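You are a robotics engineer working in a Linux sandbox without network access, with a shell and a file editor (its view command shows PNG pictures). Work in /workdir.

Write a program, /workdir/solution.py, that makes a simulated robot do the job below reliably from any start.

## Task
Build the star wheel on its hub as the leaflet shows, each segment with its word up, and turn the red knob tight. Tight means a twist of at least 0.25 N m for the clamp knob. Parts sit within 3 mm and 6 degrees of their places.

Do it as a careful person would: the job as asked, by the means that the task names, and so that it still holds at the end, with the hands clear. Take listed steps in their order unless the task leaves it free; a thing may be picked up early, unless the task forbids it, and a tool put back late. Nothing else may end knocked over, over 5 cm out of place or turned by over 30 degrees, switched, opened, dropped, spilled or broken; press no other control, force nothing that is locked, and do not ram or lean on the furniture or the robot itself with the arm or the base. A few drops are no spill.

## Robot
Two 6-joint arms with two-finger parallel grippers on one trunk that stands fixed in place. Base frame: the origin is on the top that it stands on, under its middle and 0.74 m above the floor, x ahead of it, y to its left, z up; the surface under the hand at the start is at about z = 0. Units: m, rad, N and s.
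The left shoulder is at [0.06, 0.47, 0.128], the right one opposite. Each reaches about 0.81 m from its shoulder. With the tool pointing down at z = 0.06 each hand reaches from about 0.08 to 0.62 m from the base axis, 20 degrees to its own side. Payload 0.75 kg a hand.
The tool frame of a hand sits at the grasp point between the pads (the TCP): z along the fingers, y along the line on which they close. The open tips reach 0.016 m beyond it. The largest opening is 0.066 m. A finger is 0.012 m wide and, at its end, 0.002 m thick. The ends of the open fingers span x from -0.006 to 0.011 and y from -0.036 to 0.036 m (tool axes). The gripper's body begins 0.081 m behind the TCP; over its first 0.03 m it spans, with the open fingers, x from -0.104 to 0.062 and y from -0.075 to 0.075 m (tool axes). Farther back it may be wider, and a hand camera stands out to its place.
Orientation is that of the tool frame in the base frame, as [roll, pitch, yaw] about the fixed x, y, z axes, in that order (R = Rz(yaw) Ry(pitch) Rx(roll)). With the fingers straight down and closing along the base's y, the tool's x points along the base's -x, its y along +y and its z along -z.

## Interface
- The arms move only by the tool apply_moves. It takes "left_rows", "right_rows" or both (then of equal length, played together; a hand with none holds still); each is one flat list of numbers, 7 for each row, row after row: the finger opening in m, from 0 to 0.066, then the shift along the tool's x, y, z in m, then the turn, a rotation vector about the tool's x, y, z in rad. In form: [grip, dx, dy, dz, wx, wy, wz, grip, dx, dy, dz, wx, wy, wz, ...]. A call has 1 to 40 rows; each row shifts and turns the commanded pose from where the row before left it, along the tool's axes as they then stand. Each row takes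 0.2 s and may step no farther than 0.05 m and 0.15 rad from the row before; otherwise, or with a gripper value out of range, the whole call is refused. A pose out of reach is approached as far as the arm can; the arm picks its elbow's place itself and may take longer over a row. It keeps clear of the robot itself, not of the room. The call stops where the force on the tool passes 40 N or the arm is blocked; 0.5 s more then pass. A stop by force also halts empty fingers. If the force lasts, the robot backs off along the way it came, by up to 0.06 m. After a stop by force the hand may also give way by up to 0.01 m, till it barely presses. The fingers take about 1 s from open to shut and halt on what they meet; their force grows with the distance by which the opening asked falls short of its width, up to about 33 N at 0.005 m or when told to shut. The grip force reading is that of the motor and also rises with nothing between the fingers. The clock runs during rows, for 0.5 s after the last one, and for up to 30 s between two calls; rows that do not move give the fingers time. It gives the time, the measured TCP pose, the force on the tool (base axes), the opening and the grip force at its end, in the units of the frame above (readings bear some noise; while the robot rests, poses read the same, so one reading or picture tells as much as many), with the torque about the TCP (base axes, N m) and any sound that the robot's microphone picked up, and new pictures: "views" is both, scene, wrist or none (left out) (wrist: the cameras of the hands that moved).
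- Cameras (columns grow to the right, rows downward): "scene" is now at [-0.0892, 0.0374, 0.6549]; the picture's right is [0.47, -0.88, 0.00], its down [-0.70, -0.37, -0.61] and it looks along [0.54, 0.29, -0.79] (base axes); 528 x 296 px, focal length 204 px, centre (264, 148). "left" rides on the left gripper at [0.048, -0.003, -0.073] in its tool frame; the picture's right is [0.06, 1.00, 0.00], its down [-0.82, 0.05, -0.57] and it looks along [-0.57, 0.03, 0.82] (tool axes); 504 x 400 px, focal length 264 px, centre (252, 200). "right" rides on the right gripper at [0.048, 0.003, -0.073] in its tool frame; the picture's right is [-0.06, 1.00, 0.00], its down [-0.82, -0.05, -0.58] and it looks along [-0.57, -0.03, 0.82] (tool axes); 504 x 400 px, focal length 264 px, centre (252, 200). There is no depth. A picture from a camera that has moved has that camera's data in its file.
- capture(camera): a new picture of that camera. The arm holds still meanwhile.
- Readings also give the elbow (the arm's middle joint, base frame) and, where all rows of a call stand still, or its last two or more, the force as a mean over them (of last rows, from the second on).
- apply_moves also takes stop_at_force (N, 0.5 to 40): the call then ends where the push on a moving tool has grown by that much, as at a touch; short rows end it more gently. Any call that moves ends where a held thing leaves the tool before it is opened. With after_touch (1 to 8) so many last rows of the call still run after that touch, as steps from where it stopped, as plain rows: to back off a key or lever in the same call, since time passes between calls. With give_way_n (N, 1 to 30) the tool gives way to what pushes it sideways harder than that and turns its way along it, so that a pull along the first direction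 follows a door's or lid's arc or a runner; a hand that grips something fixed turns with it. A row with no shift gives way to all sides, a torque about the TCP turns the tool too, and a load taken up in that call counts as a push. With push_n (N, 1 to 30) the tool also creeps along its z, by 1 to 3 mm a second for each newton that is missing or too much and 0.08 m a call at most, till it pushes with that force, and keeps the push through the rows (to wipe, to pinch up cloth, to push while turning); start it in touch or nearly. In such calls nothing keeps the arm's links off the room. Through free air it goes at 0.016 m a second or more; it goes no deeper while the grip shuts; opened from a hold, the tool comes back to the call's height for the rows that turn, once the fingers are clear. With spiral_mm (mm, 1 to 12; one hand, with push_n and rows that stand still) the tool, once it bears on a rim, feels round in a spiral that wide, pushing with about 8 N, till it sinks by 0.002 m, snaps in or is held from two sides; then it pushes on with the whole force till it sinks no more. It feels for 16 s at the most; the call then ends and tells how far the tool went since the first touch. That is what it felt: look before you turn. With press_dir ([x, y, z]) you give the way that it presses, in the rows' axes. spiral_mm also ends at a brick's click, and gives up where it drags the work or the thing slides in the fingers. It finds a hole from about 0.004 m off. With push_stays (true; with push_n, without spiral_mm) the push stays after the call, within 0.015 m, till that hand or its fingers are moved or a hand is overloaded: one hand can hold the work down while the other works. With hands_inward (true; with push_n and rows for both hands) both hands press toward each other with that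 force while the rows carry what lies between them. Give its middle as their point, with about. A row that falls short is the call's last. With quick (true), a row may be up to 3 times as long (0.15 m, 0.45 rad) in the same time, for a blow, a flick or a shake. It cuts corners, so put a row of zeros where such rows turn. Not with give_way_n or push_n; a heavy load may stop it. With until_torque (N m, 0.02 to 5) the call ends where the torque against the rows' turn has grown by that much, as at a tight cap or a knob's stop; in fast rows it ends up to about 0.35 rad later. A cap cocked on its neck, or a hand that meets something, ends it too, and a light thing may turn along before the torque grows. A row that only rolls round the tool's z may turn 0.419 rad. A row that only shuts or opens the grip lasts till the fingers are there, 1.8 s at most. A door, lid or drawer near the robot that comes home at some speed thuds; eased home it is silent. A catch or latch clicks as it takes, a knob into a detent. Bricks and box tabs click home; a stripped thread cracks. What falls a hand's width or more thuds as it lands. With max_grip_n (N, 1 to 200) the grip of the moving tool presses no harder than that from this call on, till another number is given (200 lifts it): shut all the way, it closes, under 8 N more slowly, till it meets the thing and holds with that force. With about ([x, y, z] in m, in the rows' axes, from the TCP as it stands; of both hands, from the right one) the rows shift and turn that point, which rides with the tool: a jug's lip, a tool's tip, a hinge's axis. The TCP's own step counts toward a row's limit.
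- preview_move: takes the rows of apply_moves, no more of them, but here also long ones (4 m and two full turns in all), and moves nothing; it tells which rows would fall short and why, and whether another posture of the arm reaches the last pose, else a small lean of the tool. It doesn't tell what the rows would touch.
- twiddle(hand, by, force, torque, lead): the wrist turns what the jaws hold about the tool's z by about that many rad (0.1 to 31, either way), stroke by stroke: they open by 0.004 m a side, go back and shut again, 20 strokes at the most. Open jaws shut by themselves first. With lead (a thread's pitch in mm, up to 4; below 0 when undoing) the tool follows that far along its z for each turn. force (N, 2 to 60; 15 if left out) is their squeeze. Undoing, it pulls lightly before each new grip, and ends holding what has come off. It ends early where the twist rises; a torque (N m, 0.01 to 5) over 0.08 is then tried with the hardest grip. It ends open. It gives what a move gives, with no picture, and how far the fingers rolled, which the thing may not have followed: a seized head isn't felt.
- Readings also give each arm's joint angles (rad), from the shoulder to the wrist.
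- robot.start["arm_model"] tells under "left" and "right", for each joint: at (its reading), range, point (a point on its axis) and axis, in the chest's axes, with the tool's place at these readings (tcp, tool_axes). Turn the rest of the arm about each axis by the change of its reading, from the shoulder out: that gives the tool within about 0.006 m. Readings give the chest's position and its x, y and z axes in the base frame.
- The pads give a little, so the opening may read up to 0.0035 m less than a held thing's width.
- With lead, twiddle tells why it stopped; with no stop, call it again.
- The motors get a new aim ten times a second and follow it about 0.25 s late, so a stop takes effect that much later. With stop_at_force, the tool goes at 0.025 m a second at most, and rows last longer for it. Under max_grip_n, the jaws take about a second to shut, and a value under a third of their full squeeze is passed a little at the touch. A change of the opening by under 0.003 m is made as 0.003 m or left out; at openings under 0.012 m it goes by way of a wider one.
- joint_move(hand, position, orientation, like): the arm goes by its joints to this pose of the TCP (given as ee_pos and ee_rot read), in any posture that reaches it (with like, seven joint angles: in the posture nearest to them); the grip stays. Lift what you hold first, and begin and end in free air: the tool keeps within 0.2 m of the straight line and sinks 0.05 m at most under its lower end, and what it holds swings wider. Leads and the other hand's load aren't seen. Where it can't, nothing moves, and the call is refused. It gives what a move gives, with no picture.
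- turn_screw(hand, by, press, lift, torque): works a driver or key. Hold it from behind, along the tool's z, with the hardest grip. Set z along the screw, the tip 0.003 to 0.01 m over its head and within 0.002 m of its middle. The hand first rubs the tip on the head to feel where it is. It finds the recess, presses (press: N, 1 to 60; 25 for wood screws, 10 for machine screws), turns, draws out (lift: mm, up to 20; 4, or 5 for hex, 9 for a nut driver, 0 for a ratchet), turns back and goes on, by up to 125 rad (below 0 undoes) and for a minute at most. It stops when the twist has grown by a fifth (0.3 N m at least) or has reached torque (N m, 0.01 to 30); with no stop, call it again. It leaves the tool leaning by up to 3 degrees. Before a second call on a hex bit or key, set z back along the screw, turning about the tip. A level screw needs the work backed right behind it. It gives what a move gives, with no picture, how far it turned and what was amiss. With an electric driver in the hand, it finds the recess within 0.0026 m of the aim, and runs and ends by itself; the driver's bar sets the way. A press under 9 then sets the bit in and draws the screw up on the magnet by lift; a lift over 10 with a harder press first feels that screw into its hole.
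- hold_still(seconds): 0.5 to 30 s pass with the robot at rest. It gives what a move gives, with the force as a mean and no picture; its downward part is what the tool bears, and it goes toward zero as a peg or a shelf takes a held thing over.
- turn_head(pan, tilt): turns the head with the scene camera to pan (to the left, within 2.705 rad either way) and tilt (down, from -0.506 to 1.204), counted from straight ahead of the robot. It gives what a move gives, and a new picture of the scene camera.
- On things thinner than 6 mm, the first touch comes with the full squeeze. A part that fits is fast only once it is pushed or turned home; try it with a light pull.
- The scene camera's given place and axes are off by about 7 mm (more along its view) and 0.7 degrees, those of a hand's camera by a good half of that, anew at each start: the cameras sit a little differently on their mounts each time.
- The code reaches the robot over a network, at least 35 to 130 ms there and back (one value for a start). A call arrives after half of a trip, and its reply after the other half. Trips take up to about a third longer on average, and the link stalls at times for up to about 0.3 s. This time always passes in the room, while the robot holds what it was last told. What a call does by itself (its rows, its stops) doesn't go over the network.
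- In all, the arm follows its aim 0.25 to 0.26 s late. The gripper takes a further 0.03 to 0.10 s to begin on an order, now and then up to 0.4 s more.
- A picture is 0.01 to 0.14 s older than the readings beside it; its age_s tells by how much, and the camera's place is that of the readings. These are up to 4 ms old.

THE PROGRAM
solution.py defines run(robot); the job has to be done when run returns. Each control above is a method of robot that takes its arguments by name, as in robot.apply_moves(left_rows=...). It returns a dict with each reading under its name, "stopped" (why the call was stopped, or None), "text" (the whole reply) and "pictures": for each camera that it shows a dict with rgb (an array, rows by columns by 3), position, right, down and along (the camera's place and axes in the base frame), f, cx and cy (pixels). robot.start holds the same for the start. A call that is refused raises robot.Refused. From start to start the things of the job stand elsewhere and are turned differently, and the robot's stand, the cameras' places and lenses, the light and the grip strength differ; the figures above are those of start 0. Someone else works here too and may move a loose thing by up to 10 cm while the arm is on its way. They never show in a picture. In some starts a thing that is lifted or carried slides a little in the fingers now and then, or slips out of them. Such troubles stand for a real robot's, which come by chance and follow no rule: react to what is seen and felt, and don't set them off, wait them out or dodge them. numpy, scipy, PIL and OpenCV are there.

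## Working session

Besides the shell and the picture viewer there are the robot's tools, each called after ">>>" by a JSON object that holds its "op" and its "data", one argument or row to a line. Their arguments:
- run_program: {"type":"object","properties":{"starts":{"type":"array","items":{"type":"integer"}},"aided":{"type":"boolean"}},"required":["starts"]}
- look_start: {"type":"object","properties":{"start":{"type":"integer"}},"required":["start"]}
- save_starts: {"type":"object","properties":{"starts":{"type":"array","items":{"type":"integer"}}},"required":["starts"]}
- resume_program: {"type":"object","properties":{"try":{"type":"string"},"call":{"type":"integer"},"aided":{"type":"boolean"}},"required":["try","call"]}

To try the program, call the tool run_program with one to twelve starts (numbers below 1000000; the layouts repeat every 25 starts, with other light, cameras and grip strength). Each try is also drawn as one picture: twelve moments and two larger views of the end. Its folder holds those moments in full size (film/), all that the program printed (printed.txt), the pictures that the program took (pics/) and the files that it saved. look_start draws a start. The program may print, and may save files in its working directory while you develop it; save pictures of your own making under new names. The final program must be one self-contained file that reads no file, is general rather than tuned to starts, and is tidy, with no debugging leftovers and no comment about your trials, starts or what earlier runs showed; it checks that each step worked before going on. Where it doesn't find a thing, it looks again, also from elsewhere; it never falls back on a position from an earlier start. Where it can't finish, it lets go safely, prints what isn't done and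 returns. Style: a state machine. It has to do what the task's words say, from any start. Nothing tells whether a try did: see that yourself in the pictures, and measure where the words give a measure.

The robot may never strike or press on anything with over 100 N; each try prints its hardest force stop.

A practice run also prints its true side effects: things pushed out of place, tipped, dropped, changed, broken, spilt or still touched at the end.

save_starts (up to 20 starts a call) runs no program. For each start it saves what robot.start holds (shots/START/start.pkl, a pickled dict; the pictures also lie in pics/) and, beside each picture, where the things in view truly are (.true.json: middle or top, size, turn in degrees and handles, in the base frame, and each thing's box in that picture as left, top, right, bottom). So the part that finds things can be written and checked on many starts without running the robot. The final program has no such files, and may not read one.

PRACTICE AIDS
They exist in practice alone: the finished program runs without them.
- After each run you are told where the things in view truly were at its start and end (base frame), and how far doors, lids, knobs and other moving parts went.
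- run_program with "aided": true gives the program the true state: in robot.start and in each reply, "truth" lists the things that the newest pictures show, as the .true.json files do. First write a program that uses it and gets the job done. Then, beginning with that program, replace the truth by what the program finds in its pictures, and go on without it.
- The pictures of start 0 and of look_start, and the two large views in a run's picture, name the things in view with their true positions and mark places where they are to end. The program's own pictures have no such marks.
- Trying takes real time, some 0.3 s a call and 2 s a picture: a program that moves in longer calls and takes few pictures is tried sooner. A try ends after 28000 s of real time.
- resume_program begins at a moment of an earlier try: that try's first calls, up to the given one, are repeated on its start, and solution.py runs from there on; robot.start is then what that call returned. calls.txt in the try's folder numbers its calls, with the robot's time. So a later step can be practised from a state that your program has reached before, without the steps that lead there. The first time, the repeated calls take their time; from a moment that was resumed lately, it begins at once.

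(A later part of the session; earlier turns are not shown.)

```bash
cd /workdir && cat src/50_arm.py src/60_bench.py src/65_scene.py
```

```text
# ---------------------------------------------------------------- moving the arm

class Trouble(Exception):
    """A step didn't go as planned."""


def read_pose(reply, side="left"):
    return pose(Rotation.from_euler("xyz", reply[side + "_ee_rot"]).as_matrix(), reply[side + "_ee_pos"])


def rows_between(poses, grip):
    return [float(x) for a, b in zip(poses, poses[1:]) for x in (grip, *to_step(inverse(a) @ b))]


class Arm:
    """The left arm.  Its joints trail their command by a dead band, so the command leads them by as much."""
    DEAD_BAND = np.array([0.0055, 0.0115, 0.007, 0.0025, 0.0025, 0.006])
    STIFFNESS = np.array([92.0, 200.0, 225.0, 50.0, 83.0, 22.0])

    def __init__(self, robot, survey):
        self.robot, self.survey, self.grip = robot, survey, OPEN
        self.bias = np.array([0, -0.008, -0.003, 0, 0, 0])
        self.read(robot.start)
        self.command = self.q.copy()

    def read(self, reply):
        self.reply, self.width, self.force = reply, reply["left_width"], np.array(reply["left_force"])
        q, T = np.delete(reply["left_joint angles"], 2), read_pose(reply)
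        F, weight = forward(q), np.repeat([6.0, 1.0], 3)
        miss = np.r_[T[:3, 3] - F[:3, 3], rot_vector(T[:3, :3] @ F[:3, :3].T)] * weight
        J = jacobian(q, F[:3, 3]) * weight[:, None]
        self.q = q + np.linalg.solve(J.T @ J + np.eye(6), J.T @ miss)

    @property
    def tool(self):
        return self.survey.tool(self.q)

    def play(self, commands, pace=1.0, **options):
        """Plays joint commands as rows.  Returns why the arm stopped short, or None."""
        steps = [self.command]
        for q in commands:
            turn = q - steps[-1]
            sizes = np.array([jacobian(p, forward(p)[:3, 3]) @ turn for p in np.linspace(steps[-1], q, 5)])
            n = int(max(length(sizes[:, :3]).max() / 0.044, length(sizes[:, 3:]).max() / 0.135, np.abs(turn).max() / 0.14) / pace) + 1
            steps += list(np.linspace(steps[-1], q, n + 1)[1:])
        for first in range(0, len(steps) - 1, 40):
            chunk = steps[first:first + 41]
            self.read(self.robot.apply_moves(left_rows=rows_between([forward(q) for q in chunk], self.grip), **options))
            self.command = chunk[-1]
            stop = self.reply["stopped"] or ("out of reach" if "out of reach" in self.reply["text"] else None)
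            if stop:
                self.command = self.q.copy()
                return stop
        return None

    def follow(self, path, pace=1.0, bearing=0.0, **options):
        """Takes the joints along a path, the fingertips bearing down with so many newtons."""
        commands, last, lead = [], self.q, np.clip(self.command - self.q - self.bias, -self.DEAD_BAND, self.DEAD_BAND)
        for q in path:
            lead = np.clip(lead + 5 * (q - last), -self.DEAD_BAND, self.DEAD_BAND)
            commands.append(q + self.bias + lead + bearing * self.per_newton(q, PINCH))
            last = q
        stop = self.play(commands, pace, **options)
        if not stop and not bearing:
            self.bias = np.clip(self.bias + 0.6 * (last - self.q), -0.035, 0.035)
        return stop

    def nudge(self, change, **options):
        """Moves the joints a little, first taking up the dead band of those that turn round."""
        way = np.sign(change) * np.clip(np.abs(change) / 0.001, 0, 1)
        slack = np.maximum(0.7 * self.DEAD_BAND - np.sign(change) * (self.command - self.q - self.bias), 0)
        return self.play([self.command + change + way * slack], **options)

    def miss(self, target, point):
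        """The shift of a point of the tool, and the turn, that are lacking to a true pose."""
        T = self.tool
        return np.r_[apply(target, point) - apply(T, point), rot_vector(target[:3, :3] @ T[:3, :3].T)]

    def correction(self, miss, point):
        """Joint changes that make up for a miss, sparing the joints with much friction."""
        weight = 1 / np.array([0.0002, 0.0002, 0.0006, 0.006, 0.006, 0.003])
        J = jacobian(self.q, apply(forward(self.q), point)) * weight[:, None]
        against = np.linalg.solve(J, miss * weight) * (self.command - self.q - self.bias) < 0
        cost = np.where(against, self.DEAD_BAND / 0.004, 0.3) / 0.004
        return np.linalg.solve(J.T @ J + np.diag(cost ** 2), J.T @ (miss * weight))

    def settle(self, target, point=PINCH, within=0.0006, tries=8):
        for _ in range(tries):
            miss = self.miss(target, point)
            if length(miss / (1, 1, 2, 25, 25, 15)) < within:
                return True
            if self.nudge(self.correction(miss, point)):
                raise Trouble("the hand met something")
        return False

    def per_newton(self, q, point):
        """How far the command has to lead the joints for each newton with which a point presses down."""
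        return -jacobian(q, apply(forward(q), point))[2] / self.STIFFNESS

    def press(self, force, point):
        """Bears straight down on what the fingers touch."""
        per_newton = self.per_newton(self.q, point)
        command, lacking = self.q + self.bias, 0.8 * force
        for _ in range(4):
            command = command + per_newton * lacking
            if self.play([(self.command + command) / 2, command]):
                raise Trouble("pressing down was stopped")
            lacking = np.clip(force - self.force[2], -8, 8)
            if abs(lacking) < 3.5:
                break

    def relax(self):
        self.play([self.q + self.bias])

    def roll(self, angle, **options):
        """Turns the hand about its own axis, clockwise as seen from behind."""
        return self.play([self.command - np.eye(6)[5] * angle], **options)

    def twist(self):
        """The torque that resists a clockwise roll, as a mean of a few readings."""
        torques = []
        for _ in range(3):
            torques.append(-read_pose(self.reply)[:3, 2] @ self.reply["left_ft_torque"])
            self.play([self.command])
        return np.mean(torques)

    def set_grip(self, opening, **options):
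        self.grip = opening
        self.play([self.command], **options)

    def look(self):
        view = View(self.robot.capture(camera="left")["pictures"]["left"])
        view.joints, view.camera = self.q, self.tool @ self.survey.mount()
        self.mask_fingers(view)
        return view

    def mask_fingers(self, view):
        corners = np.array([(0.0086, 0, 0.016), (-0.0005, 0, 0.016), (-0.0243, 0.0062, -0.0535),
                            (0.0212, 0.0195, -0.0372)]) + (0, self.width / 2, 0)
        for side in (1, -1):
            front, back, heel, ridge = view.project(apply(inverse(self.survey.mount()), corners * (1, side, 1)))
            outline = [front, back, heel + 0.2 * (heel - back), heel + (side * 600, 80), ridge + (side * 600, -10), ridge]
            outline = [np.round(outline).astype(np.int32)]
            cv2.fillPoly(view.free, outline, 0)
            cv2.polylines(view.free, outline, True, 0, 7)


# ---------------------------------------------------------------- what is on the bench

NEEDED = {"hub": 1, "green": 3, "spacer": 3, "white": 3, "knob": 1}
SPOT_HEIGHT = {"hub": 0.025, "green": 0.01, "spacer": 0.018, "white": 0.01, "knob": 0.03}


def slot_pose(slot, z):
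    return flat(0, 0, slot * 2 * PI / 3, z)


class Thing:
    """A loose thing.  It is measured once the hand camera has fitted it at its present place.
    While it stands upright on the table, the survey keeps that place; otherwise askew is its pose."""

    def __init__(self, kind, index):
        self.kind, self.index, self.askew, self.measured, self.fetched, self.tried = kind, index, None, False, False, []

    def cost(self, grip):
        """Grips like those that have failed on it cost more."""
        return grip.cost + 0.4 * sum(np.abs(grip.tool - other.tool).max() < 0.05 for other in self.tried)


class Bench:
    """The loose things, and the parts that sit on the hub."""

    def __init__(self, survey):
        self.survey, self.things, self.seated = survey, [], []

    def of_kind(self, kind):
        return [thing for thing in self.things if thing.kind == kind]

    def upright(self, kind):
        return [thing for thing in self.of_kind(kind) if thing.askew is None]

    @property
    def hub(self):
        return next(iter(self.of_kind("hub")), None)

    def count_seated(self, kind):
        return sum(part == kind for part, _ in self.seated)

    def count_missing(self, kind):
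        return NEEDED[kind] - self.count_seated(kind) - len(self.of_kind(kind))

    def next_kind(self):
        """The kind of part that the leaflet asks for now; None once the knob is on."""
        return next((kind for kind in SEAT if self.count_seated(kind) < NEEDED[kind]), None)

    def free_slots(self, kind):
        """A slot is a turn about the hub's axis, in thirds."""
        return [slot for slot in (np.arange(6) / 2 if kind == "knob" else range(3)) if (kind, slot) not in self.seated]

    def place(self, thing):
        return self.survey.places[thing.index] if thing.askew is None else thing.askew

    def set_place(self, thing, T):
        """Takes note of a pose that may or may not be upright on the table."""
        if thing.kind == "spacer" and T[2, 2] < 0:
            T = flipped(thing.kind, T)
        upright = T[2, 2] > np.cos(0.06) and (middle(thing.kind, T) - MIDDLE[thing.kind])[2] < 0.003
        thing.askew, thing.measured = None if upright else T, True
        if upright:
            self.renew(thing, flat(*T[:2, 3], heading(T[:, 0])))

    def slot_of(self, thing):
        """The free slot of the hub whose pins or thread a thing is on, if any."""
        T = inverse(self.place(self.hub)) @ self.place(thing)
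        if thing.kind != self.next_kind() or T[2, 2] < 0.96 or not 0.015 < T[2, 3] < ENTRY[thing.kind]:
            return None
        return next((slot for slot in self.free_slots(thing.kind)
                     if length((middle(thing.kind, T) - middle(thing.kind, slot_pose(slot, 0)))[:2]) < 0.004), None)

    def centre(self, thing):
        return middle(thing.kind, self.place(thing))

    def add(self, kind, T):
        self.things.append(Thing(kind, self.survey.add_place(T)))
        return self.things[-1]

    def add_spot(self, kind, xy):
        return self.add(kind, upright_at(kind, xy, 0))

    def is_double(self, thing):
        return any(other is not thing and other.measured and length(self.centre(other) - self.centre(thing)) < 0.015
                   for other in self.things)

    def renew(self, thing, T=None):
        """Starts a new place for a thing that may have moved."""
        thing.index = self.survey.add_place(self.place(thing) if T is None else T)

    def members_of(self, kind):
        """The bodies that make up a thing.  The knob turns, so it is left out of the hub's."""
        parts = [(part, slot_pose(slot, SEAT[part])) for part, slot in self.seated if kind == "hub" and part != "knob"]
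        return [(kind, IDENTITY)] + parts

    def members(self, thing):
        return self.members_of(thing.kind)

    def bodies(self, skip=None):
        found = [(kind, self.place(thing) @ T) for thing in self.things if thing is not skip for kind, T in self.members(thing)]
        return found if skip is self.hub and skip else found + self.knob_bodies()

    def in_the_way(self, thing):
        """What the fingers have to keep clear of to take a thing."""
        return self.bodies(thing) + [(kind, self.place(thing) @ T) for kind, T in self.members(thing)[1:]] + self.knob_bodies()

    def knob_bodies(self):
        """A knob on the hub may be anywhere on its thread, so it is taken to be at both ends."""
        ends = ((0, SEAT["knob"]), (0.25, KNOB_START)) if self.hub and self.count_seated("knob") else ()
        return [("knob", self.place(self.hub) @ slot_pose(slot, z)) for slot, z in ends]

    def visible_share(self, view, members, T, others):
        """How much of some bodies, at the world pose T, a view shows."""
        to_camera = inverse(view.camera)
        shown = view.visible_edges(members, to_camera @ T, [(kind, to_camera @ B) for kind, B in others])[0]
        return len(shown) / max(len(view.visible_edges(members, to_camera @ T, framed=False)[0]), 1)

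    def observe(self, view, thing, extra=(), least=0.3):
        """Measures a thing in a hand picture.  True: done.  False: it isn't there.  None: the picture can't tell."""
        view.camera = self.survey.tool(view.joints) @ self.survey.mount()
        members, others = self.members(thing), self.bodies(thing) + list(extra)
        if length(self.centre(thing) - view.camera[:3, 3]) > 0.36:
            return None
        if self.visible_share(view, members, self.place(thing), others) < (least if thing.measured else 0.7):
            return None
        others = [(kind, inverse(view.camera) @ B) for kind, B in others + self.knob_bodies() * (thing is self.hub)]
        found = self.find_upright(view, thing, others) if thing.askew is None else self.refit_askew(view, thing, others)
        if found:
            self.read_word(view, thing, extra)
        return found

    def read_word(self, view, thing, extra=()):
        """Both faces of a segment have the same shape; a picture may show which of them bears the word."""
        others = [(kind, inverse(view.camera) @ B) for kind, B in self.bodies(thing) + list(extra)]
        T = inverse(view.camera) @ self.place(thing)
        if thing.kind in SEGMENTS and shows_word(view, thing.kind, T, others) is bool(inverse(T)[2, 3] < 0):
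            self.set_place(thing, flipped(thing.kind, self.place(thing)))

    def find_upright(self, view, thing, others):
        first = self.refit(view, thing, others, 30) if thing.measured else False
        if first is not False:
            return first
        old = thing.index
        self.renew(thing, self.hunt(view, thing))
        found = self.refit(view, thing, others, 55)
        if found:
            thing.measured = True
        else:
            thing.index = old
        return found if found or not thing.measured else False

    def refit_askew(self, view, thing, others):
        fit = view.fit(self.members(thing), inverse(view.camera) @ thing.askew, loose_spread(thing.kind, 0.002, 0.03), others, 7)
        print("    askew", thing.kind, fit.hits, fit.count, to_step(inverse(thing.askew) @ view.camera @ fit.T))
        found = fit.verdict(30, 0.58)
        if found:
            self.set_place(thing, view.camera @ fit.T)
        return found

    def hunt(self, view, thing):
        """The best match near a thing's place, at any turn."""
        kind, members = thing.kind, self.members(thing)
        yaws = np.arange(0, 2 * PI if len(members) > 1 else PERIOD[kind], PI / 30)
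        found = view.sweep(members, [upright_at(kind, self.centre(thing)[:2], yaw) for yaw in yaws], 0.036, 0.003)[1]
        yaws = heading(found[:, 0]) + np.linspace(-0.08, 0.08, 7)
        return view.sweep(members, [upright_at(kind, middle(kind, found)[:2], yaw) for yaw in yaws], 0.004, 0.001)[1]

    def height_on_hub(self, view, kind, slots):
        """How high a picture shows a part on the hub's pins or thread, and its slot; None if it shows none."""
        hub = inverse(view.camera) @ self.place(self.hub)
        others = [(part, hub @ T) for part, T in self.members(self.hub)]
        best = (0, None)
        for z, slot in itertools.product(np.arange(SEAT[kind], ENTRY[kind] + 0.002, 0.003), slots):
            guess = hub @ slot_pose(slot, z)
            fit = view.fit([(kind, IDENTITY)], guess, spread((0.0008, 0.0008, 0.002), 0.02), others, 4)
            found = middle(kind, inverse(hub) @ fit.T)
            if fit.share > max(best[0], 0.68) and fit.hits > 25 and length((found - middle(kind, slot_pose(slot, z)))[:2]) < 0.002:
                best = (fit.share + 0.05, (found[2] - MIDDLE[kind][2], slot))
        return best[1]

    def refit(self, view, thing, others, hits):
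        guess, doubt = self.survey.predict(view.joints, thing.index)
        known = np.minimum(np.sqrt(np.diag(doubt)), [0.004] * 3 + [0.05] * 3) / np.sqrt(np.diag(doubt))
        loose = doubt * np.outer(known, known) + spread((0.002, 0.002, 0.0018), (0.003, 0.003, 0.04))
        fit = view.fit(self.members(thing), guess, loose, others, 7)
        if not fit.verdict(hits):
            return fit.verdict(hits)
        miss = to_step(inverse(guess) @ fit.measured)
        if miss @ np.linalg.solve(np.eye(6) + fit.information @ doubt, fit.information) @ miss > 30:
            found = view.camera @ fit.T
            self.renew(thing, flat(*found[:2, 3], heading(found[:, 0])))
        self.survey.add_sighting(view.joints, thing.index, fit)
        self.survey.solve()
        return True


# ---------------------------------------------------------------- the scene camera

class Scene:
    """The head's camera: it shows the furniture, and roughly where things are."""
    CUBE = np.array(list(itertools.product((-1, 1), repeat=3)))

    def __init__(self, arm, bench, room):
        self.arm, self.bench, self.room, self.fix = arm, bench, room, IDENTITY

    def look(self):
        view = View(self.arm.robot.capture(camera="scene")["pictures"]["scene"])
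        view.camera = self.fix @ view.camera
        (T, places, _), corner = chain(self.arm.q), arm_corner(self.arm.q)
        for a, b, radius in ((SHOULDER * (1, 1, 0.3), SHOULDER, 0.05), (SHOULDER, corner, 0.022), (corner, places[2], 0.033),
                             (places[2], places[3], 0.033)):
            view.cover(np.vstack([a + radius * self.CUBE, b + radius * self.CUBE]), 2)
        view.cover(apply(T, np.vstack([HAND_BALLS[:, :3], finger_points(OPEN)])), 10)
        return view

    def find_furniture(self, view):
        plan = Plan(view, 0.0)
        self.room.wall = plan.wall()
        self.room.leaflet = plan.leaflet(self.room.wall)

    def align(self, view):
        """Corrects the camera's given pose by the things that the hand has measured."""
        guess = inverse(view.camera)
        about_camera, about_waist = adjoint(view.camera), adjoint(pose(p=SHOULDER))[:, 5]
        doubt = about_camera @ spread(0.008, 0.012) @ about_camera.T + 0.025 ** 2 * np.outer(about_waist, about_waist)
        fit = view.fit(self.bench.bodies(), guess, doubt, reach=7)
        if fit.share > 0.6:
            self.fix, view.camera = inverse(fit.T) @ guess @ self.fix, inverse(fit.T)
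            self.find_furniture(view)
            self.room.doubt = 0.006

    def vanished(self):
        """The things at whose places the bare mat shows."""
        view = self.look()
        plan, eye = Plan(view, 0.0), view.camera[:3, 3]
        rays = [self.bench.centre(thing) - eye for thing in self.bench.things]
        cells = [length(plan.xy - (eye - ray * eye[2] / ray[2])[:2]) < 0.012 for ray in rays]
        return [thing for thing, near in zip(self.bench.things, cells) if plan.mat[near].sum() > 0.8 * near.sum()]

    def strange_places(self, carried):
        """Points of the table at which the picture shows neither the mat nor a measured thing."""
        view, bench = self.look(), self.bench
        for kind, T in [(kind, bench.place(thing) @ T) for thing in bench.things if thing.measured
                        for kind, T in bench.members(thing)] + carried:
            view.cover(apply(T, body_points(kind)), 3)
        plan = Plan(view, 0.0)
        return plan.xy[plan.opened(plan.valid & ~plan.mat, 5) > 0]

    def on_table(self, xy):
        points = np.dstack([xy, np.zeros(xy.shape[:2])])
        ahead = self.room.leaflet is None or apply(inverse(self.room.leaflet), points)[..., 0] < -0.003
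        return ahead & (apply(inverse(self.room.wall), points)[..., 1] < 0) & (xy[..., 0] > -0.02) \
            & (length(xy - SHOULDER[:2]) > 0.115) & (length(xy - (0, SHOULDER[1])) > 0.14) & (length(xy) > 0.07)

    def spots(self, view, kinds, suspects):
        """Places where a picture shows an unknown thing of one of these kinds, the likeliest first.
        Places where one is suspected rank among them."""
        for kind, T in self.bench.bodies():
            view.cover(apply(T, body_points(kind)), 2)
        found = [(0.3, kind, xy) for kind, xy in suspects]
        for kind in kinds:
            parts = {part for part, _ in self.bench.seated if kind == "hub"}
            height = max([SPOT_HEIGHT[kind]] + [min(SEAT[part], 0.05) + 0.01 for part in parts])
            patches = Plan(view, height).spots(kind, parts | {kind}, self.on_table)
            if kind in dict(suspects):
                patches += Plan(view, 0.0).odd_patches(self.on_table)
            for score, xy in patches:
                found.append((score - 2.5 * max(length(xy - SHOULDER[:2]) - 0.5, 0) - 0.5 * (xy[1] < -0.1), kind, xy))
        return [(kind, xy) for _, kind, xy in sorted(found, key=lambda spot: -spot[0])]
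```

```bash
cd /workdir && cat src/68_grips.py src/70_hand.py src/75_planner.py
```

```text
# ---------------------------------------------------------------- ways to grip

TOOTH_RADIUS = 0.0608
TOOTH = {"green": (0.033, 0.05), "white": (0.05, OPEN)}
WING = {"green": 0.016, "white": 0.024}
LEANS = np.radians([(pitch, 0) for pitch in range(-70, 71, 5)] + [(0, roll) for roll in (-35, -25, 25, 35)])


class Grip:
    """A way to take a thing: the tool's pose and its way out in the thing's frame, and the jaws' opening
    on the thing and before."""

    def __init__(self, tool, width, opening, cost, away=UP):
        self.tool, self.width, self.opening, self.cost, self.away = tool, width, opening, cost, away

    def on(self, T, back=0.0):
        """The tool's pose on a thing that has the pose T, or so far back from there."""
        return T @ pose(p=back * self.away) @ self.tool


def body_distance(kind, points):
    return min(solid.distance(points).min() for solid in SOLIDS[kind])


def wing_middle(kind, side, z):
    return rot_z(side * PI / 3) @ (TOOTH_RADIUS, -side * (0.001 + WING[kind] / 2), z)


def grips(kind, for_fitting):
    """The grips on an upright thing, the best first.  Those for fitting leave room for the rest of the wheel."""
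    if kind == "spacer":
        pinches = [((0.0325, 0, 0.018), a, 0.027, 0.042, 0) for a in (PI / 2, -PI / 2)]
    elif kind == "knob":
        pinches = [(np.r_[polar(-PINCH[0], a), 0.023], a, 0.038, 0.056, 0) for a in (np.arange(6) + 0.5) * PI / 3]
    elif kind == "hub":
        pinches = [((0, 0, z), a, width, 0.028, cost) for a in np.arange(12) * PI / 6
                   for z, width, cost in ((0.058, 0.016, 0), (0.08, 0.01, 0.8))]
    else:
        pinches = [((TOOTH_RADIUS, 0, z), a, *TOOTH[kind], cost + 0.3 * (a == 0))
                   for a in (PI, 0) for z, cost in ((0.004, 0), (0.007, 0.5))[:1 if for_fitting else 2]]
        pinches += [(wing_middle(kind, side, z), side * PI / 3 + a, WING[kind], WING[kind] + 0.016, cost)
                    for side in (1, -1) for a in (0, PI) for z, cost in ((0.004, 0.3), (0.007, 0.7)) if not for_fitting]
    pitches = (0, 10, -10, 20, -20) + (() if for_fitting else (30, -30, 40, -40, 50, -50))
    found = []
    for (point, yaw, width, opening, cost), pitch, roll in itertools.product(pinches, np.radians(pitches), (0, 0.1, -0.1, 0.2, -0.2)):
        tool = hand_pose(point, yaw, pitch, roll)
        tool = moved(tool, dz=max(0.0035 - apply(tool, finger_points(opening))[:, 2].min(), 0))
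        top = THREAD_TOP if kind == "hub" else SOLIDS[kind][-1].z1
        bite = top - max(apply(tool, PINCH + (0, side * width / 2, 0))[2] for side in (1, -1))
        tool = moved(tool, *(tool[:2, 2] * min(bite, 0.007) * (kind in SEGMENTS)))
        if body_distance(kind, apply(tool, finger_points(opening))) > 0.0025 and bite > 0.0035:
            found.append(Grip(tool, width, opening, cost + abs(pitch) + 4 * abs(roll)))
    return sorted(found, key=lambda grip: grip.cost)


def drags(kind, T=IDENTITY):
    """Ways to set both fingertips on top of a thing in any pose, to slide it over the mat.  They have no width."""
    opening, found = 0.02 if kind in SEGMENTS else 0.012, []
    for offset in np.vstack([(0, 0), polar(0.015, line(0, 2 * PI, 6))]):
        column = middle(kind, T) + (*offset, 0) + np.arange(0.08, -0.02, -0.0005)[:, None] * UP
        inside = np.min([solid.distance(apply(inverse(T), column)) for solid in SOLIDS[kind]], 0) < 0.0003
        for yaw, pitch in itertools.product(line(0, 2 * PI, 16), np.radians((0, 20, -20, 35, -35, 50, -50))):
            tool = inverse(T) @ hand_pose(column[inside.argmax()] + 0.0045 * abs(np.sin(pitch)) * UP, yaw, pitch)
            if inside.any() and body_distance(kind, apply(tool, finger_points(opening))) > -0.002:
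                found.append(Grip(tool, None, opening, 0.4 + 0.3 * abs(pitch) + 20 * length(offset), T[2, :3]))
    return found


def opposite_faces(kind):
    """Where the fingers can close on a thing: the point between them, their line, width, opening and cost."""
    x, y, z = np.eye(3)
    around = [rot_z(a) @ x for a in np.arange(18) * PI / 18]
    if kind == "spacer":
        return [((0.0325, 0, 0.014), x, 0.027, 0.044, 0), ((0.0342, 0, 0.014), y, 0.0608, OPEN, 0.1), ((0.033, 0, 0.014), z, 0.028, 0.046, 0)]
    if kind == "knob":
        return [((0, 0, height), line, width, OPEN, cost) for line in around for height, width, cost in ((0.0285, 0.04, 0), (0.0024, 0.0578, 0.2))]
    if kind == "hub":
        return [((0, 0, 0.06), line, 0.016, 0.03, 0) for line in around]
    half = SOLIDS[kind][0].z1 / 2
    return [((TOOTH_RADIUS, 0, half), y, *TOOTH[kind], 0)] \
        + [(wing_middle(kind, side, half), rot_z(side * PI / 3) @ y, WING[kind], WING[kind] + 0.016, 0.3) for side in (1, -1)] \
        + [((*xy, half), z, 2 * half, 0.03, 0.2) for xy in ((0.058, 0), (0.024, 0), (0.034, 0.04), (0.034, -0.04))]


def disorder(kind, T):
    """How far a thing is from upright.  A part counts as farther if its long side isn't level."""
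    tilt = np.arccos(np.clip(abs(T[2, 2]) if kind == "spacer" else T[2, 2], -1, 1))
    return tilt + 0.6 * abs(T[2, 1]) * (kind not in ("knob", "hub"))


def above_table(tool, opening):
    return (apply(tool, HAND_BALLS[:, :3])[:, 2] - HAND_BALLS[:, 3]).min() > 0.008 and apply(tool, finger_points(opening))[:, 2].min() > 0.0015


def over(kind, load, tool, xy):
    """Shifts the tool so that the part it holds touches the table, with its middle over a point."""
    return moved(tool, *(xy - middle(kind, tool @ load)[:2]), -heights_of(kind, tool @ load).min())


def leans(kind, load, opening):
    """The leans of the tool in which it can set a part down, and how far each leaves that from upright."""
    tools = [(lean, over(kind, load, hand_pose((0, 0, 0), 0, *lean), np.zeros(2))) for lean in LEANS]
    return sorted((disorder(kind, tool @ load) + 0.3 * abs(lean[1]), *lean) for lean, tool in tools if above_table(tool, opening))


def askew_grips(kind, T):
    """The grips on a thing in any pose.  Those cost least in which it can be set down most nearly upright."""
    up, found = T[2, :3], []
    for (contact, y, width, opening, cost), sign in itertools.product(opposite_faces(kind), (1, -1)):
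        y, slope = sign * y, abs(y @ up)
        if slope > (0.15 if kind == "knob" else 0.62):
            continue
        away = (up - (y @ up) * y) / np.sqrt(1 - slope ** 2)
        for pitch in np.radians(np.arange(-60, 61, 10)):
            R = np.column_stack([np.cross(away, y), y, -away]) @ rot_y(pitch)
            for depth in (0.008, 0.004, 0.0):
                tool = pose(R, contact - R @ (PINCH - (0, 0, depth)))
                way_in = apply(tool, finger_points(opening, FINE_FINGER_POINTS)) + np.arange(0, 0.05, 0.004)[:, None, None] * away
                squeeze = body_distance(kind, apply(tool, finger_points(width, FINE_FINGER_POINTS)))
                if above_table(T @ tool, opening) and -0.003 < squeeze < 0.002 and body_distance(kind, way_in) > 0.002:
                    left = min(leans(kind, inverse(tool), opening), default=(PI, 0))[0]
                    found.append(Grip(tool, width - 2 * squeeze, opening, cost + left + 0.3 * abs(pitch) + slope + 30 * (0.008 - depth), away))
                    break
    return sorted(found, key=lambda grip: grip.cost)

# ---------------------------------------------------------------- going places, looking and holding

class Hand:
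    """The left hand in the room, with what it holds.  Looking for a fallen part, it stays above headroom."""
    AIMS = ((0, -0.47, 0.0), (0, -0.3, 0.05), (0.5, -0.47, 0.15), (-0.5, -0.47, 0.15), (0, 0.1, 0.2), (0, 0.4, 0.3))

    def __init__(self, arm, bench, room):
        self.arm, self.bench, self.room, self.survey = arm, bench, room, arm.survey
        self.kind = self.load = self.grip = None
        self.headroom = 0.0

    def holds(self):
        return self.kind is not None and self.arm.grip == 0 and abs(self.arm.width - self.grip.width) < 0.007

    def take(self, kind, grip):
        self.arm.set_grip(0.0)
        if abs(self.arm.width - grip.width) > 0.005:
            raise Trouble("the fingers didn't close on the part")
        self.kind, self.grip, self.load = kind, grip, inverse(grip.tool)
        if kind == "spacer" and self.load[2, 2] > 0:
            self.load = flipped(kind, self.load)

    def release(self, opening):
        self.kind = None
        self.arm.set_grip(opening)

    def put_down_here(self):
        """Lowers what the hand still holds till it touches, and lets go."""
        if self.holds():
            self.shift(moved(self.arm.tool, dz=-heights_of(self.kind, self.arm.tool @ self.load).min()), 0.004, stop_at_force=10)
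        self.release(min(OPEN, self.arm.width + 0.012))

    def check_load(self, view):
        if not self.holds():
            raise Trouble("the part is no longer in the hand")
        if self.kind != "hub" and not self.measure_load(view):
            print("    load not seen")

    def carried(self, T):
        return [] if self.kind is None else [(self.kind, T @ self.load)]

    def gap(self, q, bodies=None, opening=None, floor=True, loaded=True):
        bodies = self.bench.bodies() if bodies is None else bodies
        load = apply(self.load, body_points(self.kind)) if self.kind and loaded else None
        return self.room.clearance(q + self.survey.joint_errors(q), opening or self.arm.width, bodies, load, floor)

    def fits(self, T, margin, **options):
        q = self.survey.joints(T)
        return q is not None and self.gap(q, **options) > margin

    def straight(self, start, goal, step=0.015):
        """Joint angles along a straight move of the tool; None if some are out of reach."""
        turn, shift = rot_vector(start[:3, :3].T @ goal[:3, :3]), goal[:3, 3] - start[:3, 3]
        n = int(max(length(shift) / step, length(turn) / 0.1)) + 1
        path = [self.survey.joints(pose(start[:3, :3] @ rot_matrix(t * turn), start[:3, 3] + t * shift))
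                for t in np.arange(1, n + 1) / n]
        return None if any(q is None for q in path) else path

    def shift(self, goal, step=0.015, **options):
        """A straight move.  Returns why it stopped short, or None."""
        path = self.straight(self.arm.tool, goal, step)
        if path is None:
            raise Trouble("a place is out of reach")
        return self.arm.follow(path, **options)

    def detours(self, q):
        """Ways out into the open from the joint angles q."""
        T = self.survey.tool(q)
        lifted = [self.survey.joints(moved(T, dz=dz)) for dz in (0.1, 0.05, 0.02) if T[2, 3] + dz < 0.25]
        lifted = [p for p in lifted if p is not None][:2]
        home = np.array([np.clip(q[0], 0.3, 0.9), -0.15, 1.75, 0, 1.55, q[5]])
        return [[q], [q, home], [q] + lifted[:1] + [home]] + [[q, p] for p in lifted]

    def tip_height(self, q):
        return apply(self.survey.tool(q), PINCH)[2]

    def route(self, goal):
        """A way that keeps clear of what is known, and that doesn't dip down on what may have been moved."""
        start, bodies = self.arm.q, self.bench.bodies()
        ends = [self.gap(q, bodies) - 0.003 for q in (start, goal)]
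        lowest = min(self.tip_height(start), self.tip_height(goal), max(SAFE_HEIGHT, self.headroom)) - 0.01
        routes = [np.array(a + b[::-1]) for a in self.detours(start) for b in self.detours(goal) if ends[1] > -0.003]
        routes.sort(key=lambda route: length(np.diff(route, axis=0) * (2, 2, 2, 1, 1, 0.5)).sum())
        for wanted, route in itertools.product((0.02, 0.008), routes):
            steps = np.vstack([line(a, b, int(np.abs((b - a) * (2, 2, 2, 1, 1, 0.7)).max() / 0.06) + 1)
                               for a, b in zip(route, route[1:])])[1:]
            margins = np.min([end + 1.5 * wanted * np.abs(steps - q).max(1) for end, q in zip(ends, (start, goal))], 0)
            if all(self.tip_height(q) > lowest and self.gap(q, bodies) > min(margin, wanted) for q, margin in zip(steps, margins)):
                return list(route[1:])
        return None

    def lift(self, dz):
        """Goes straight up, by as much of dz as the arm has room for.  Returns why it stopped short, or None."""
        alone = {"bodies": [], "floor": False, "loaded": False}
        least = min(self.gap(self.arm.q, **alone), 0) - 0.003
        goals = (moved(self.arm.tool, dz=share * dz) for share in (1, 0.7, 0.45, 0.25) if dz > 0)
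        goal = next((T for T in goals if self.straight(self.arm.tool, T) and self.fits(T, least, **alone)), None)
        return None if goal is None else self.shift(goal, 0.011)

    def rise(self, height):
        self.lift(height - self.tip_height(self.arm.q))

    def go(self, T):
        self.travel(self.survey.joints(T))

    def travel(self, goal):
        route = None if goal is None else self.route(goal)
        if route is None:
            raise Trouble("no free way to a place")
        stop = self.arm.follow(route + [goal], 0.7 if self.kind else 1.0)
        if stop:
            raise Trouble(f"a move ended early: {stop}")

    def viewpoint(self, thing, like, aims, also):
        """A tool pose, turned much like the given one, from which the hand camera sees a thing well, and also some
        bodies that are given in its frame.  If its place is known only roughly, it leaves room round it."""
        view, mount, bench = View(self.arm.robot.start["pictures"]["left"]), self.survey.mount(), self.bench
        self.arm.mask_fingers(view)
        T, others, members = bench.place(thing), bench.bodies(thing), bench.members(thing)
        kind, place = next((body for body in also if body[0] == "knob"), members[0])
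        target, nearest = middle(kind, T @ place), 0.11 + 0.055 * (not thing.measured) + EXTENT[kind]
        choices = sorted(itertools.product((0, 0.4, -0.4, 0.9, -0.9, 1.6, -1.6, 2.4, -2.4), (0, 0.25, -0.25, 0.5, -0.5, -0.8),
                                           (0, 0.035, 0.07, 0.11), aims),
                         key=lambda c: 0.5 * abs(c[0]) + abs(c[1]) + 4 * c[2] + c[3][2])
        best = (np.inf, None)
        for turn, pitch, farther, (u, v, cost) in choices:
            cost += 0.5 * abs(turn) + abs(pitch) + 4 * farther
            if cost > best[0] - 0.1:
                break
            R = rot_z(turn) @ like[:3, :3] @ rot_y(pitch)
            sight = mount[:3, :3] @ (u, v, 1) / length((u, v, 1))
            tool = pose(R, target - R @ (mount[:3, 3] + sight * (nearest + farther)))
            if apply(tool, PINCH)[2] > self.headroom and self.fits(tool, 0.022):
                view.camera = tool @ mount
                cost += sum(3 * (1 - bench.visible_share(view, group, T, others + self.carried(tool))) for group in (members, also) if group)
                best = min(best, (cost, tool), key=lambda choice: choice[0])
        if best[1] is None:
            raise Trouble("no place to look from")
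        return best[1]

    def look_at(self, thing, like, aims=AIMS, also=()):
        """Goes to look at a thing, and measures it.  Returns whether it was found, and the picture."""
        self.go(self.viewpoint(thing, like, aims, list(also)))
        view = self.arm.look()
        return self.bench.observe(view, thing, self.carried(self.arm.tool)), view

    def measure_load(self, view):
        """Measures how the held part sits between the fingers, in which it may have slid.  Returns whether it was seen."""
        mount, members, pinch = self.survey.mount(), [(self.kind, IDENTITY)], pose(p=PINCH)
        doubt = adjoint(inverse(self.load) @ pinch)
        doubt = doubt @ spread((0.002, 0.001, 0.002), (0.04, 0.06, 0.03)) @ doubt.T
        best = view.fit(members, inverse(mount) @ self.load, doubt)
        for slide in np.random.default_rng(0).normal(size=(40, 6)) * (0.003, 0, 0.003, 0.1, 0.25, 0.08):
            if best.share > 0.85:
                break
            guess = inverse(mount) @ pinch @ from_step(slide) @ inverse(pinch) @ self.load
            fit = view.fit(members, view.fit(members, guess, 25 * doubt, reach=16).T, doubt)
            if fit.hits * fit.share > 1.2 * best.hits * best.share:
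                best = fit
        if best.share < 0.85: print("    load", self.kind, best.hits, best.count)
        if best.share < 0.6:
            return False
        self.load = mount @ best.T
        return True



# ---------------------------------------------------------------- choosing grips and places

RELEASE = {"green": SEAT["green"] + 0.001, "spacer": SEAT["spacer"] + 0.012, "white": SEAT["white"] + 0.001, "knob": KNOB_START}
SLACK = {"green": 0.014, "spacer": 0.008, "white": 0.014, "knob": 0.014}
HOVER = 0.025

# A thing to take and its grip; with a place, it is put down there first.
Move = collections.namedtuple("Move", "cost thing grip place")
NO_MOVE = Move(np.inf, None, None, None)


class Planner:
    """Finds grips that the arm can take at both ends of a carry, and places to put a thing in between."""
    MARGIN, DETOUR, LAST_RESORT = 0.004, 0.6, 3.0

    def __init__(self, hand):
        self.hand, self.bench, self.room = hand, hand.bench, hand.room
        self.fitting = {kind: grips(kind, True) for kind in SEAT}
        self.fetching = {kind: grips(kind, False) for kind in NEEDED}
        self.dragging = {kind: drags(kind) if kind in SEGMENTS else [] for kind in NEEDED}

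    def can_take(self, T, grip, bodies, margin=MARGIN, wider=0.0):
        return all(self.hand.fits(grip.on(T, back), margin, bodies=bodies, opening=grip.opening + wider, floor=False, loaded=False)
                   for back in (0, 0.05, 0.025))

    def can_seat(self, kind, hub, slot, tool, turns=(0,)):
        """Whether a part can go into a slot, with the tool at the given pose in the part's frame."""
        wheel, loose = [(part, hub @ T) for part, T in self.bench.members_of("hub")], self.bench.bodies(self.bench.hub)
        seated, empty = hub @ slot_pose(slot, RELEASE[kind]), {"opening": self.fitting[kind][0].width + SLACK[kind], "loaded": False}
        return all(self.hand.fits(hub @ slot_pose(slot, z) @ flat(0, 0, turn) @ tool, self.MARGIN, bodies=[], **empty)
                   for z in (RELEASE[kind], ENTRY[kind] + HOVER) for turn in turns) \
            and self.hand.fits(seated @ tool, -0.002, bodies=wheel + loose, **empty) \
            and self.room.distance(apply(seated, body_points(kind)), loose).min() > 0.002

    def seatings(self, kind, hub, slots):
        """The pairs of grip and slot that the arm can serve, the best grips first."""
        return ((grip, slot) for grip in self.fitting[kind] for slot in slots
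                if self.can_seat(kind, hub, slot, grip.tool, (0.1, -0.1)))

    def can_screw(self, hub, margin):
        tools = (hand_pose(hub[:3, 3] + z * UP, heading(hub[:3, 3] - SHOULDER) + a) for z in (0.135, 0.083) for a in np.linspace(-2.4, 2.4, 7))
        return all(self.hand.fits(tool, margin, bodies=[], opening=0.052, loaded=False) for tool in tools)

    def hub_serves(self, hub, margin=0.01):
        """Whether the rest of the job can be done with the hub at this pose."""
        if not self.can_screw(hub, margin):
            return False
        for kind in SEAT:
            slots = self.bench.free_slots(kind)
            for group in [slots] if kind == "knob" else [[slot] for slot in slots]:
                if self.bench.count_seated(kind) < NEEDED[kind] and not any(self.seatings(kind, hub, group)):
                    return False
        return True

    def fitting_plan(self, kind):
        """The best way to take a loose part straight onto the hub."""
        hub, best = self.bench.place(self.bench.hub), NO_MOVE
        for grip, _ in self.seatings(kind, hub, self.bench.free_slots(kind)):
            if grip.cost > best.cost:
                break
            for thing in self.bench.upright(kind):
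                if thing.cost(grip) < best.cost and self.can_take(self.bench.place(thing), grip, self.bench.in_the_way(thing)):
                    best = Move(thing.cost(grip), thing, grip, None)
        return best

    def slot_for_load(self):
        kind, hub, tool = self.hand.kind, self.bench.place(self.bench.hub), inverse(self.hand.load)
        slots = [slot for slot in self.bench.free_slots(kind) if self.can_seat(kind, hub, slot, tool)]
        rolls = [abs(self.hand.survey.joints(hub @ slot_pose(slot, RELEASE[kind]) @ tool)[5] - self.hand.arm.q[5]) for slot in slots]
        return slots[int(np.argmin(rolls))] if slots else None

    def free_places(self, kind, near, bodies, turning=True):
        """Flat poses with room round them, those closest to a pose first."""
        points, start, yaw = body_points(kind) + (0, 0, 0.001), middle(kind, near), heading(near[:, 0])
        if kind == "hub":
            points = np.vstack([points] + [at_height(polar(WHEEL_RADIUS, line(0, 2 * PI, 24)), z) for z in (0.022, 0.05)])
            shifts = itertools.product(np.arange(-10, 11) * 0.015, np.arange(-10, 11) * 0.015, (0, 0.25, -0.25, 0.45, -0.45))
        else:
            shifts = itertools.product(np.arange(-20, 21) * 0.02, np.arange(-20, 21) * 0.02, np.arange(-8, 9) * PI / 8 if turning else [0])
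        shifts = np.array(list(shifts))
        xy = start[:2] + shifts[:, :2]
        reach = length(xy - SHOULDER[:2])
        usable = (reach > 0.19) & (reach < 0.52) & (xy[:, 0] > 0.1) & (xy[:, 1] > min(0.02, start[1]))
        usable[usable] = self.room.distance(at_height(xy[usable], 0.008), bodies) > 0.025
        cost = length(shifts[:, :2]) + 0.04 * np.abs(shifts[:, 2])
        for k in np.flatnonzero(usable)[np.argsort(cost[usable])]:
            T = upright_at(kind, xy[k], yaw + shifts[k, 2])
            if self.room.distance(apply(T, points), bodies).min() > 0.012:
                yield T

    def good_places(self, kind, near, bodies, turning=True):
        """Free places from which the job can go on well."""
        if kind == "hub":
            return (T for T in self.free_places(kind, near, bodies) if self.hub_serves(T, 0.025))
        easy = list(dict.fromkeys(grip for grip, _ in itertools.islice(
            self.seatings(kind, self.bench.place(self.bench.hub), self.bench.free_slots(kind)), 8)))[:3]
        return (T for T in self.free_places(kind, near, bodies, turning)
                if any(all(self.can_take(T @ flat(0, dy, 0), grip, bodies, wider=0.006) for dy in (0.004, -0.004))
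                       for grip in easy))

    def can_slide(self, kind, start, goal, bodies):
        points = apply(start, body_points(kind) + (0, 0, 0.001))
        least = min(0.004, self.room.distance(points, bodies).min() - 0.001)
        return all(self.room.distance(points + t * (goal - start)[:3, 3], bodies).min() > least for t in np.linspace(0, 1, 12))

    def usable_grips(self, thing, choices, margin=MARGIN):
        """The best few grips in which the arm can take a thing where it is."""
        T, bodies = self.bench.place(thing), self.bench.in_the_way(thing)
        return list(itertools.islice((grip for grip in sorted(choices, key=thing.cost) if self.can_take(T, grip, bodies, margin)), 6))

    def fetching_plan(self, thing, lifting=True, shunned=()):
        """The best way to bring a thing to a better place, by lifting or by dragging it."""
        kind, T, bodies = thing.kind, self.bench.place(thing), self.bench.bodies(thing)
        usable = self.usable_grips(thing, (self.fetching if lifting else self.dragging)[kind])
        places = self.good_places(kind, T, bodies + list(shunned), lifting)
        places = (goal for goal in places if lifting or self.can_slide(kind, T, goal, bodies))
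        for place in itertools.islice(places, 60 if usable else 0):
            for grip in usable:
                if grip.cost < usable[0].cost + 0.25 and self.can_take(place, grip, bodies):
                    return Move(thing.cost(grip) + self.DETOUR * (1 + thing.fetched), thing, grip, place)
        return NO_MOVE

    def righting_plan(self, thing):
        """The best way to pick up a thing that lies askew."""
        usable = self.usable_grips(thing, askew_grips(thing.kind, thing.askew), 0.003)
        return next((Move(thing.cost(grip), thing, grip, upright_under(thing.kind, thing.askew)) for grip in usable), NO_MOVE)

    def freeing_plan(self, thing):
        """The best way to drag a thing that can't be taken to where it has more room."""
        kind, T, bodies = thing.kind, self.bench.place(thing), self.bench.bodies(thing)

        def merit(goal):
            room = self.room.distance(apply(goal, body_points(kind) * (1, 1, 0.5)), bodies).min()
            return min(room, 0.05) - 0.3 * abs(length(middle(kind, goal)[:2] - SHOULDER[:2]) - 0.35)

        goals = [moved(T, *polar(r, a)) for r in (0.04, 0.07) for a in line(0, 2 * PI, 16)]
        goals = [goal for goal in goals if middle(kind, goal)[1] > min(0.02, middle(kind, T)[1]) and self.can_slide(kind, T, goal, bodies)]
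        usable = self.usable_grips(thing, drags(kind, T))
        return next((Move(thing.cost(grip) + self.LAST_RESORT, thing, grip, goal) for goal in sorted(goals, key=merit, reverse=True)
                     for grip in usable if self.can_take(goal, grip, bodies)), NO_MOVE)

    def clearing_plan(self, thing):
        """The best way to take the hub away from a thing that lies close to it."""
        hub, spot = self.bench.hub, self.bench.centre(thing)[:2]
        close = length(self.bench.centre(hub)[:2] - spot) < 0.12
        return self.fetching_plan(hub, shunned=[("hub", flat(*spot, 0))]) if close else NO_MOVE

    def next_move(self, kind):
        bench = self.bench
        for thing in sorted((thing for thing in bench.things if thing.askew is not None), key=lambda thing: -bench.centre(thing)[2]):
            move = min(self.righting_plan(thing), self.freeing_plan(thing), key=lambda move: move.cost)
            if move.thing or thing is bench.hub:
                return move
        move = NO_MOVE if self.hub_serves(bench.place(bench.hub)) else self.fetching_plan(bench.hub)
        if move.cost < 3:
            return move
        moves = [self.fitting_plan(kind)]
        if moves[0].cost > self.DETOUR + 0.05:
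            moves += [self.fetching_plan(thing, lifting) for thing in bench.upright(kind) for lifting in (True, False)]
        for plan in (self.clearing_plan, self.freeing_plan):
            if not any(move.thing for move in moves):
                moves += [plan(thing) for thing in bench.upright(kind)]
        return min(moves, key=lambda move: move.cost)

    def upright_set_downs(self, near):
        """The held thing's and the tool's poses for setting it down upright: at good places, then at any."""
        hand, bodies = self.hand, self.bench.bodies()
        holds = [Grip(tool, None, hand.grip.opening, 0) for tool in (inverse(hand.load), hand.grip.tool)
                 if above_table(moved(tool, dz=0.003), hand.grip.opening) and abs(tool[2, 1]) < 0.25]
        if holds:
            good = itertools.islice(self.good_places(hand.kind, near, bodies), 150) if self.bench.hub or hand.kind == "hub" else ()
            places = itertools.chain(good, itertools.islice(self.free_places(hand.kind, near, bodies), 1000))
            yield from ((T, hold.on(T)) for T in places for hold in holds if self.can_take(T, hold, bodies))

    def leaning_set_downs(self, near):
        """The same for setting it down as upright as may be, with room for it to topple.  The hand leans
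        sideways to the arm, where it can also lean the other way to take the thing again."""
        hand, bodies = self.hand, self.bench.bodies()
        spots = np.array([SHOULDER[:2] + polar(r, a) for r in np.arange(0.24, 0.47, 0.02) for a in np.arange(-1.4, 0.2, 0.05)])
        room = self.room.distance(at_height(spots, 0.008), bodies)
        merit = np.minimum(room, EXTENT[hand.kind] + 0.04) - 0.05 * length(spots - near[:2, 3])
        spots = [spots[k] for k in np.argsort(-merit) if room[k] > 0.04 and spots[k, 1] > 0.02][:60]
        for (_, *lean), turn, xy in itertools.product(leans(hand.kind, hand.load, OPEN), (PI / 2, -PI / 2, 1.0, -1.0, 2.1, -2.1), spots):
            tool = over(hand.kind, hand.load, hand_pose((0, 0, 0), heading(xy - SHOULDER[:2]) + turn, *lean), xy)
            if self.can_take(IDENTITY, Grip(tool, None, OPEN, 0), bodies, 0.007) \
                    and self.room.distance(apply(tool @ hand.load, body_points(hand.kind)), bodies).min() > 0.015:
                yield tool @ hand.load, tool

    def place_for_load(self, near, strange):
        """Where to put down what the hand holds, away from some strange points, and the tool's pose there."""
        kind = self.hand.kind
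        for T, tool in itertools.chain(self.upright_set_downs(near), self.leaning_set_downs(near)):
            points = apply(T, body_points(kind))[:, :2]
            close = strange[length(strange - middle(kind, T)[:2]) < EXTENT[kind] + 0.01]
            if not len(close) or length(close[:, None] - points).min() > 0.01:
                return T, tool
        raise Trouble("no place to put the part down")
```

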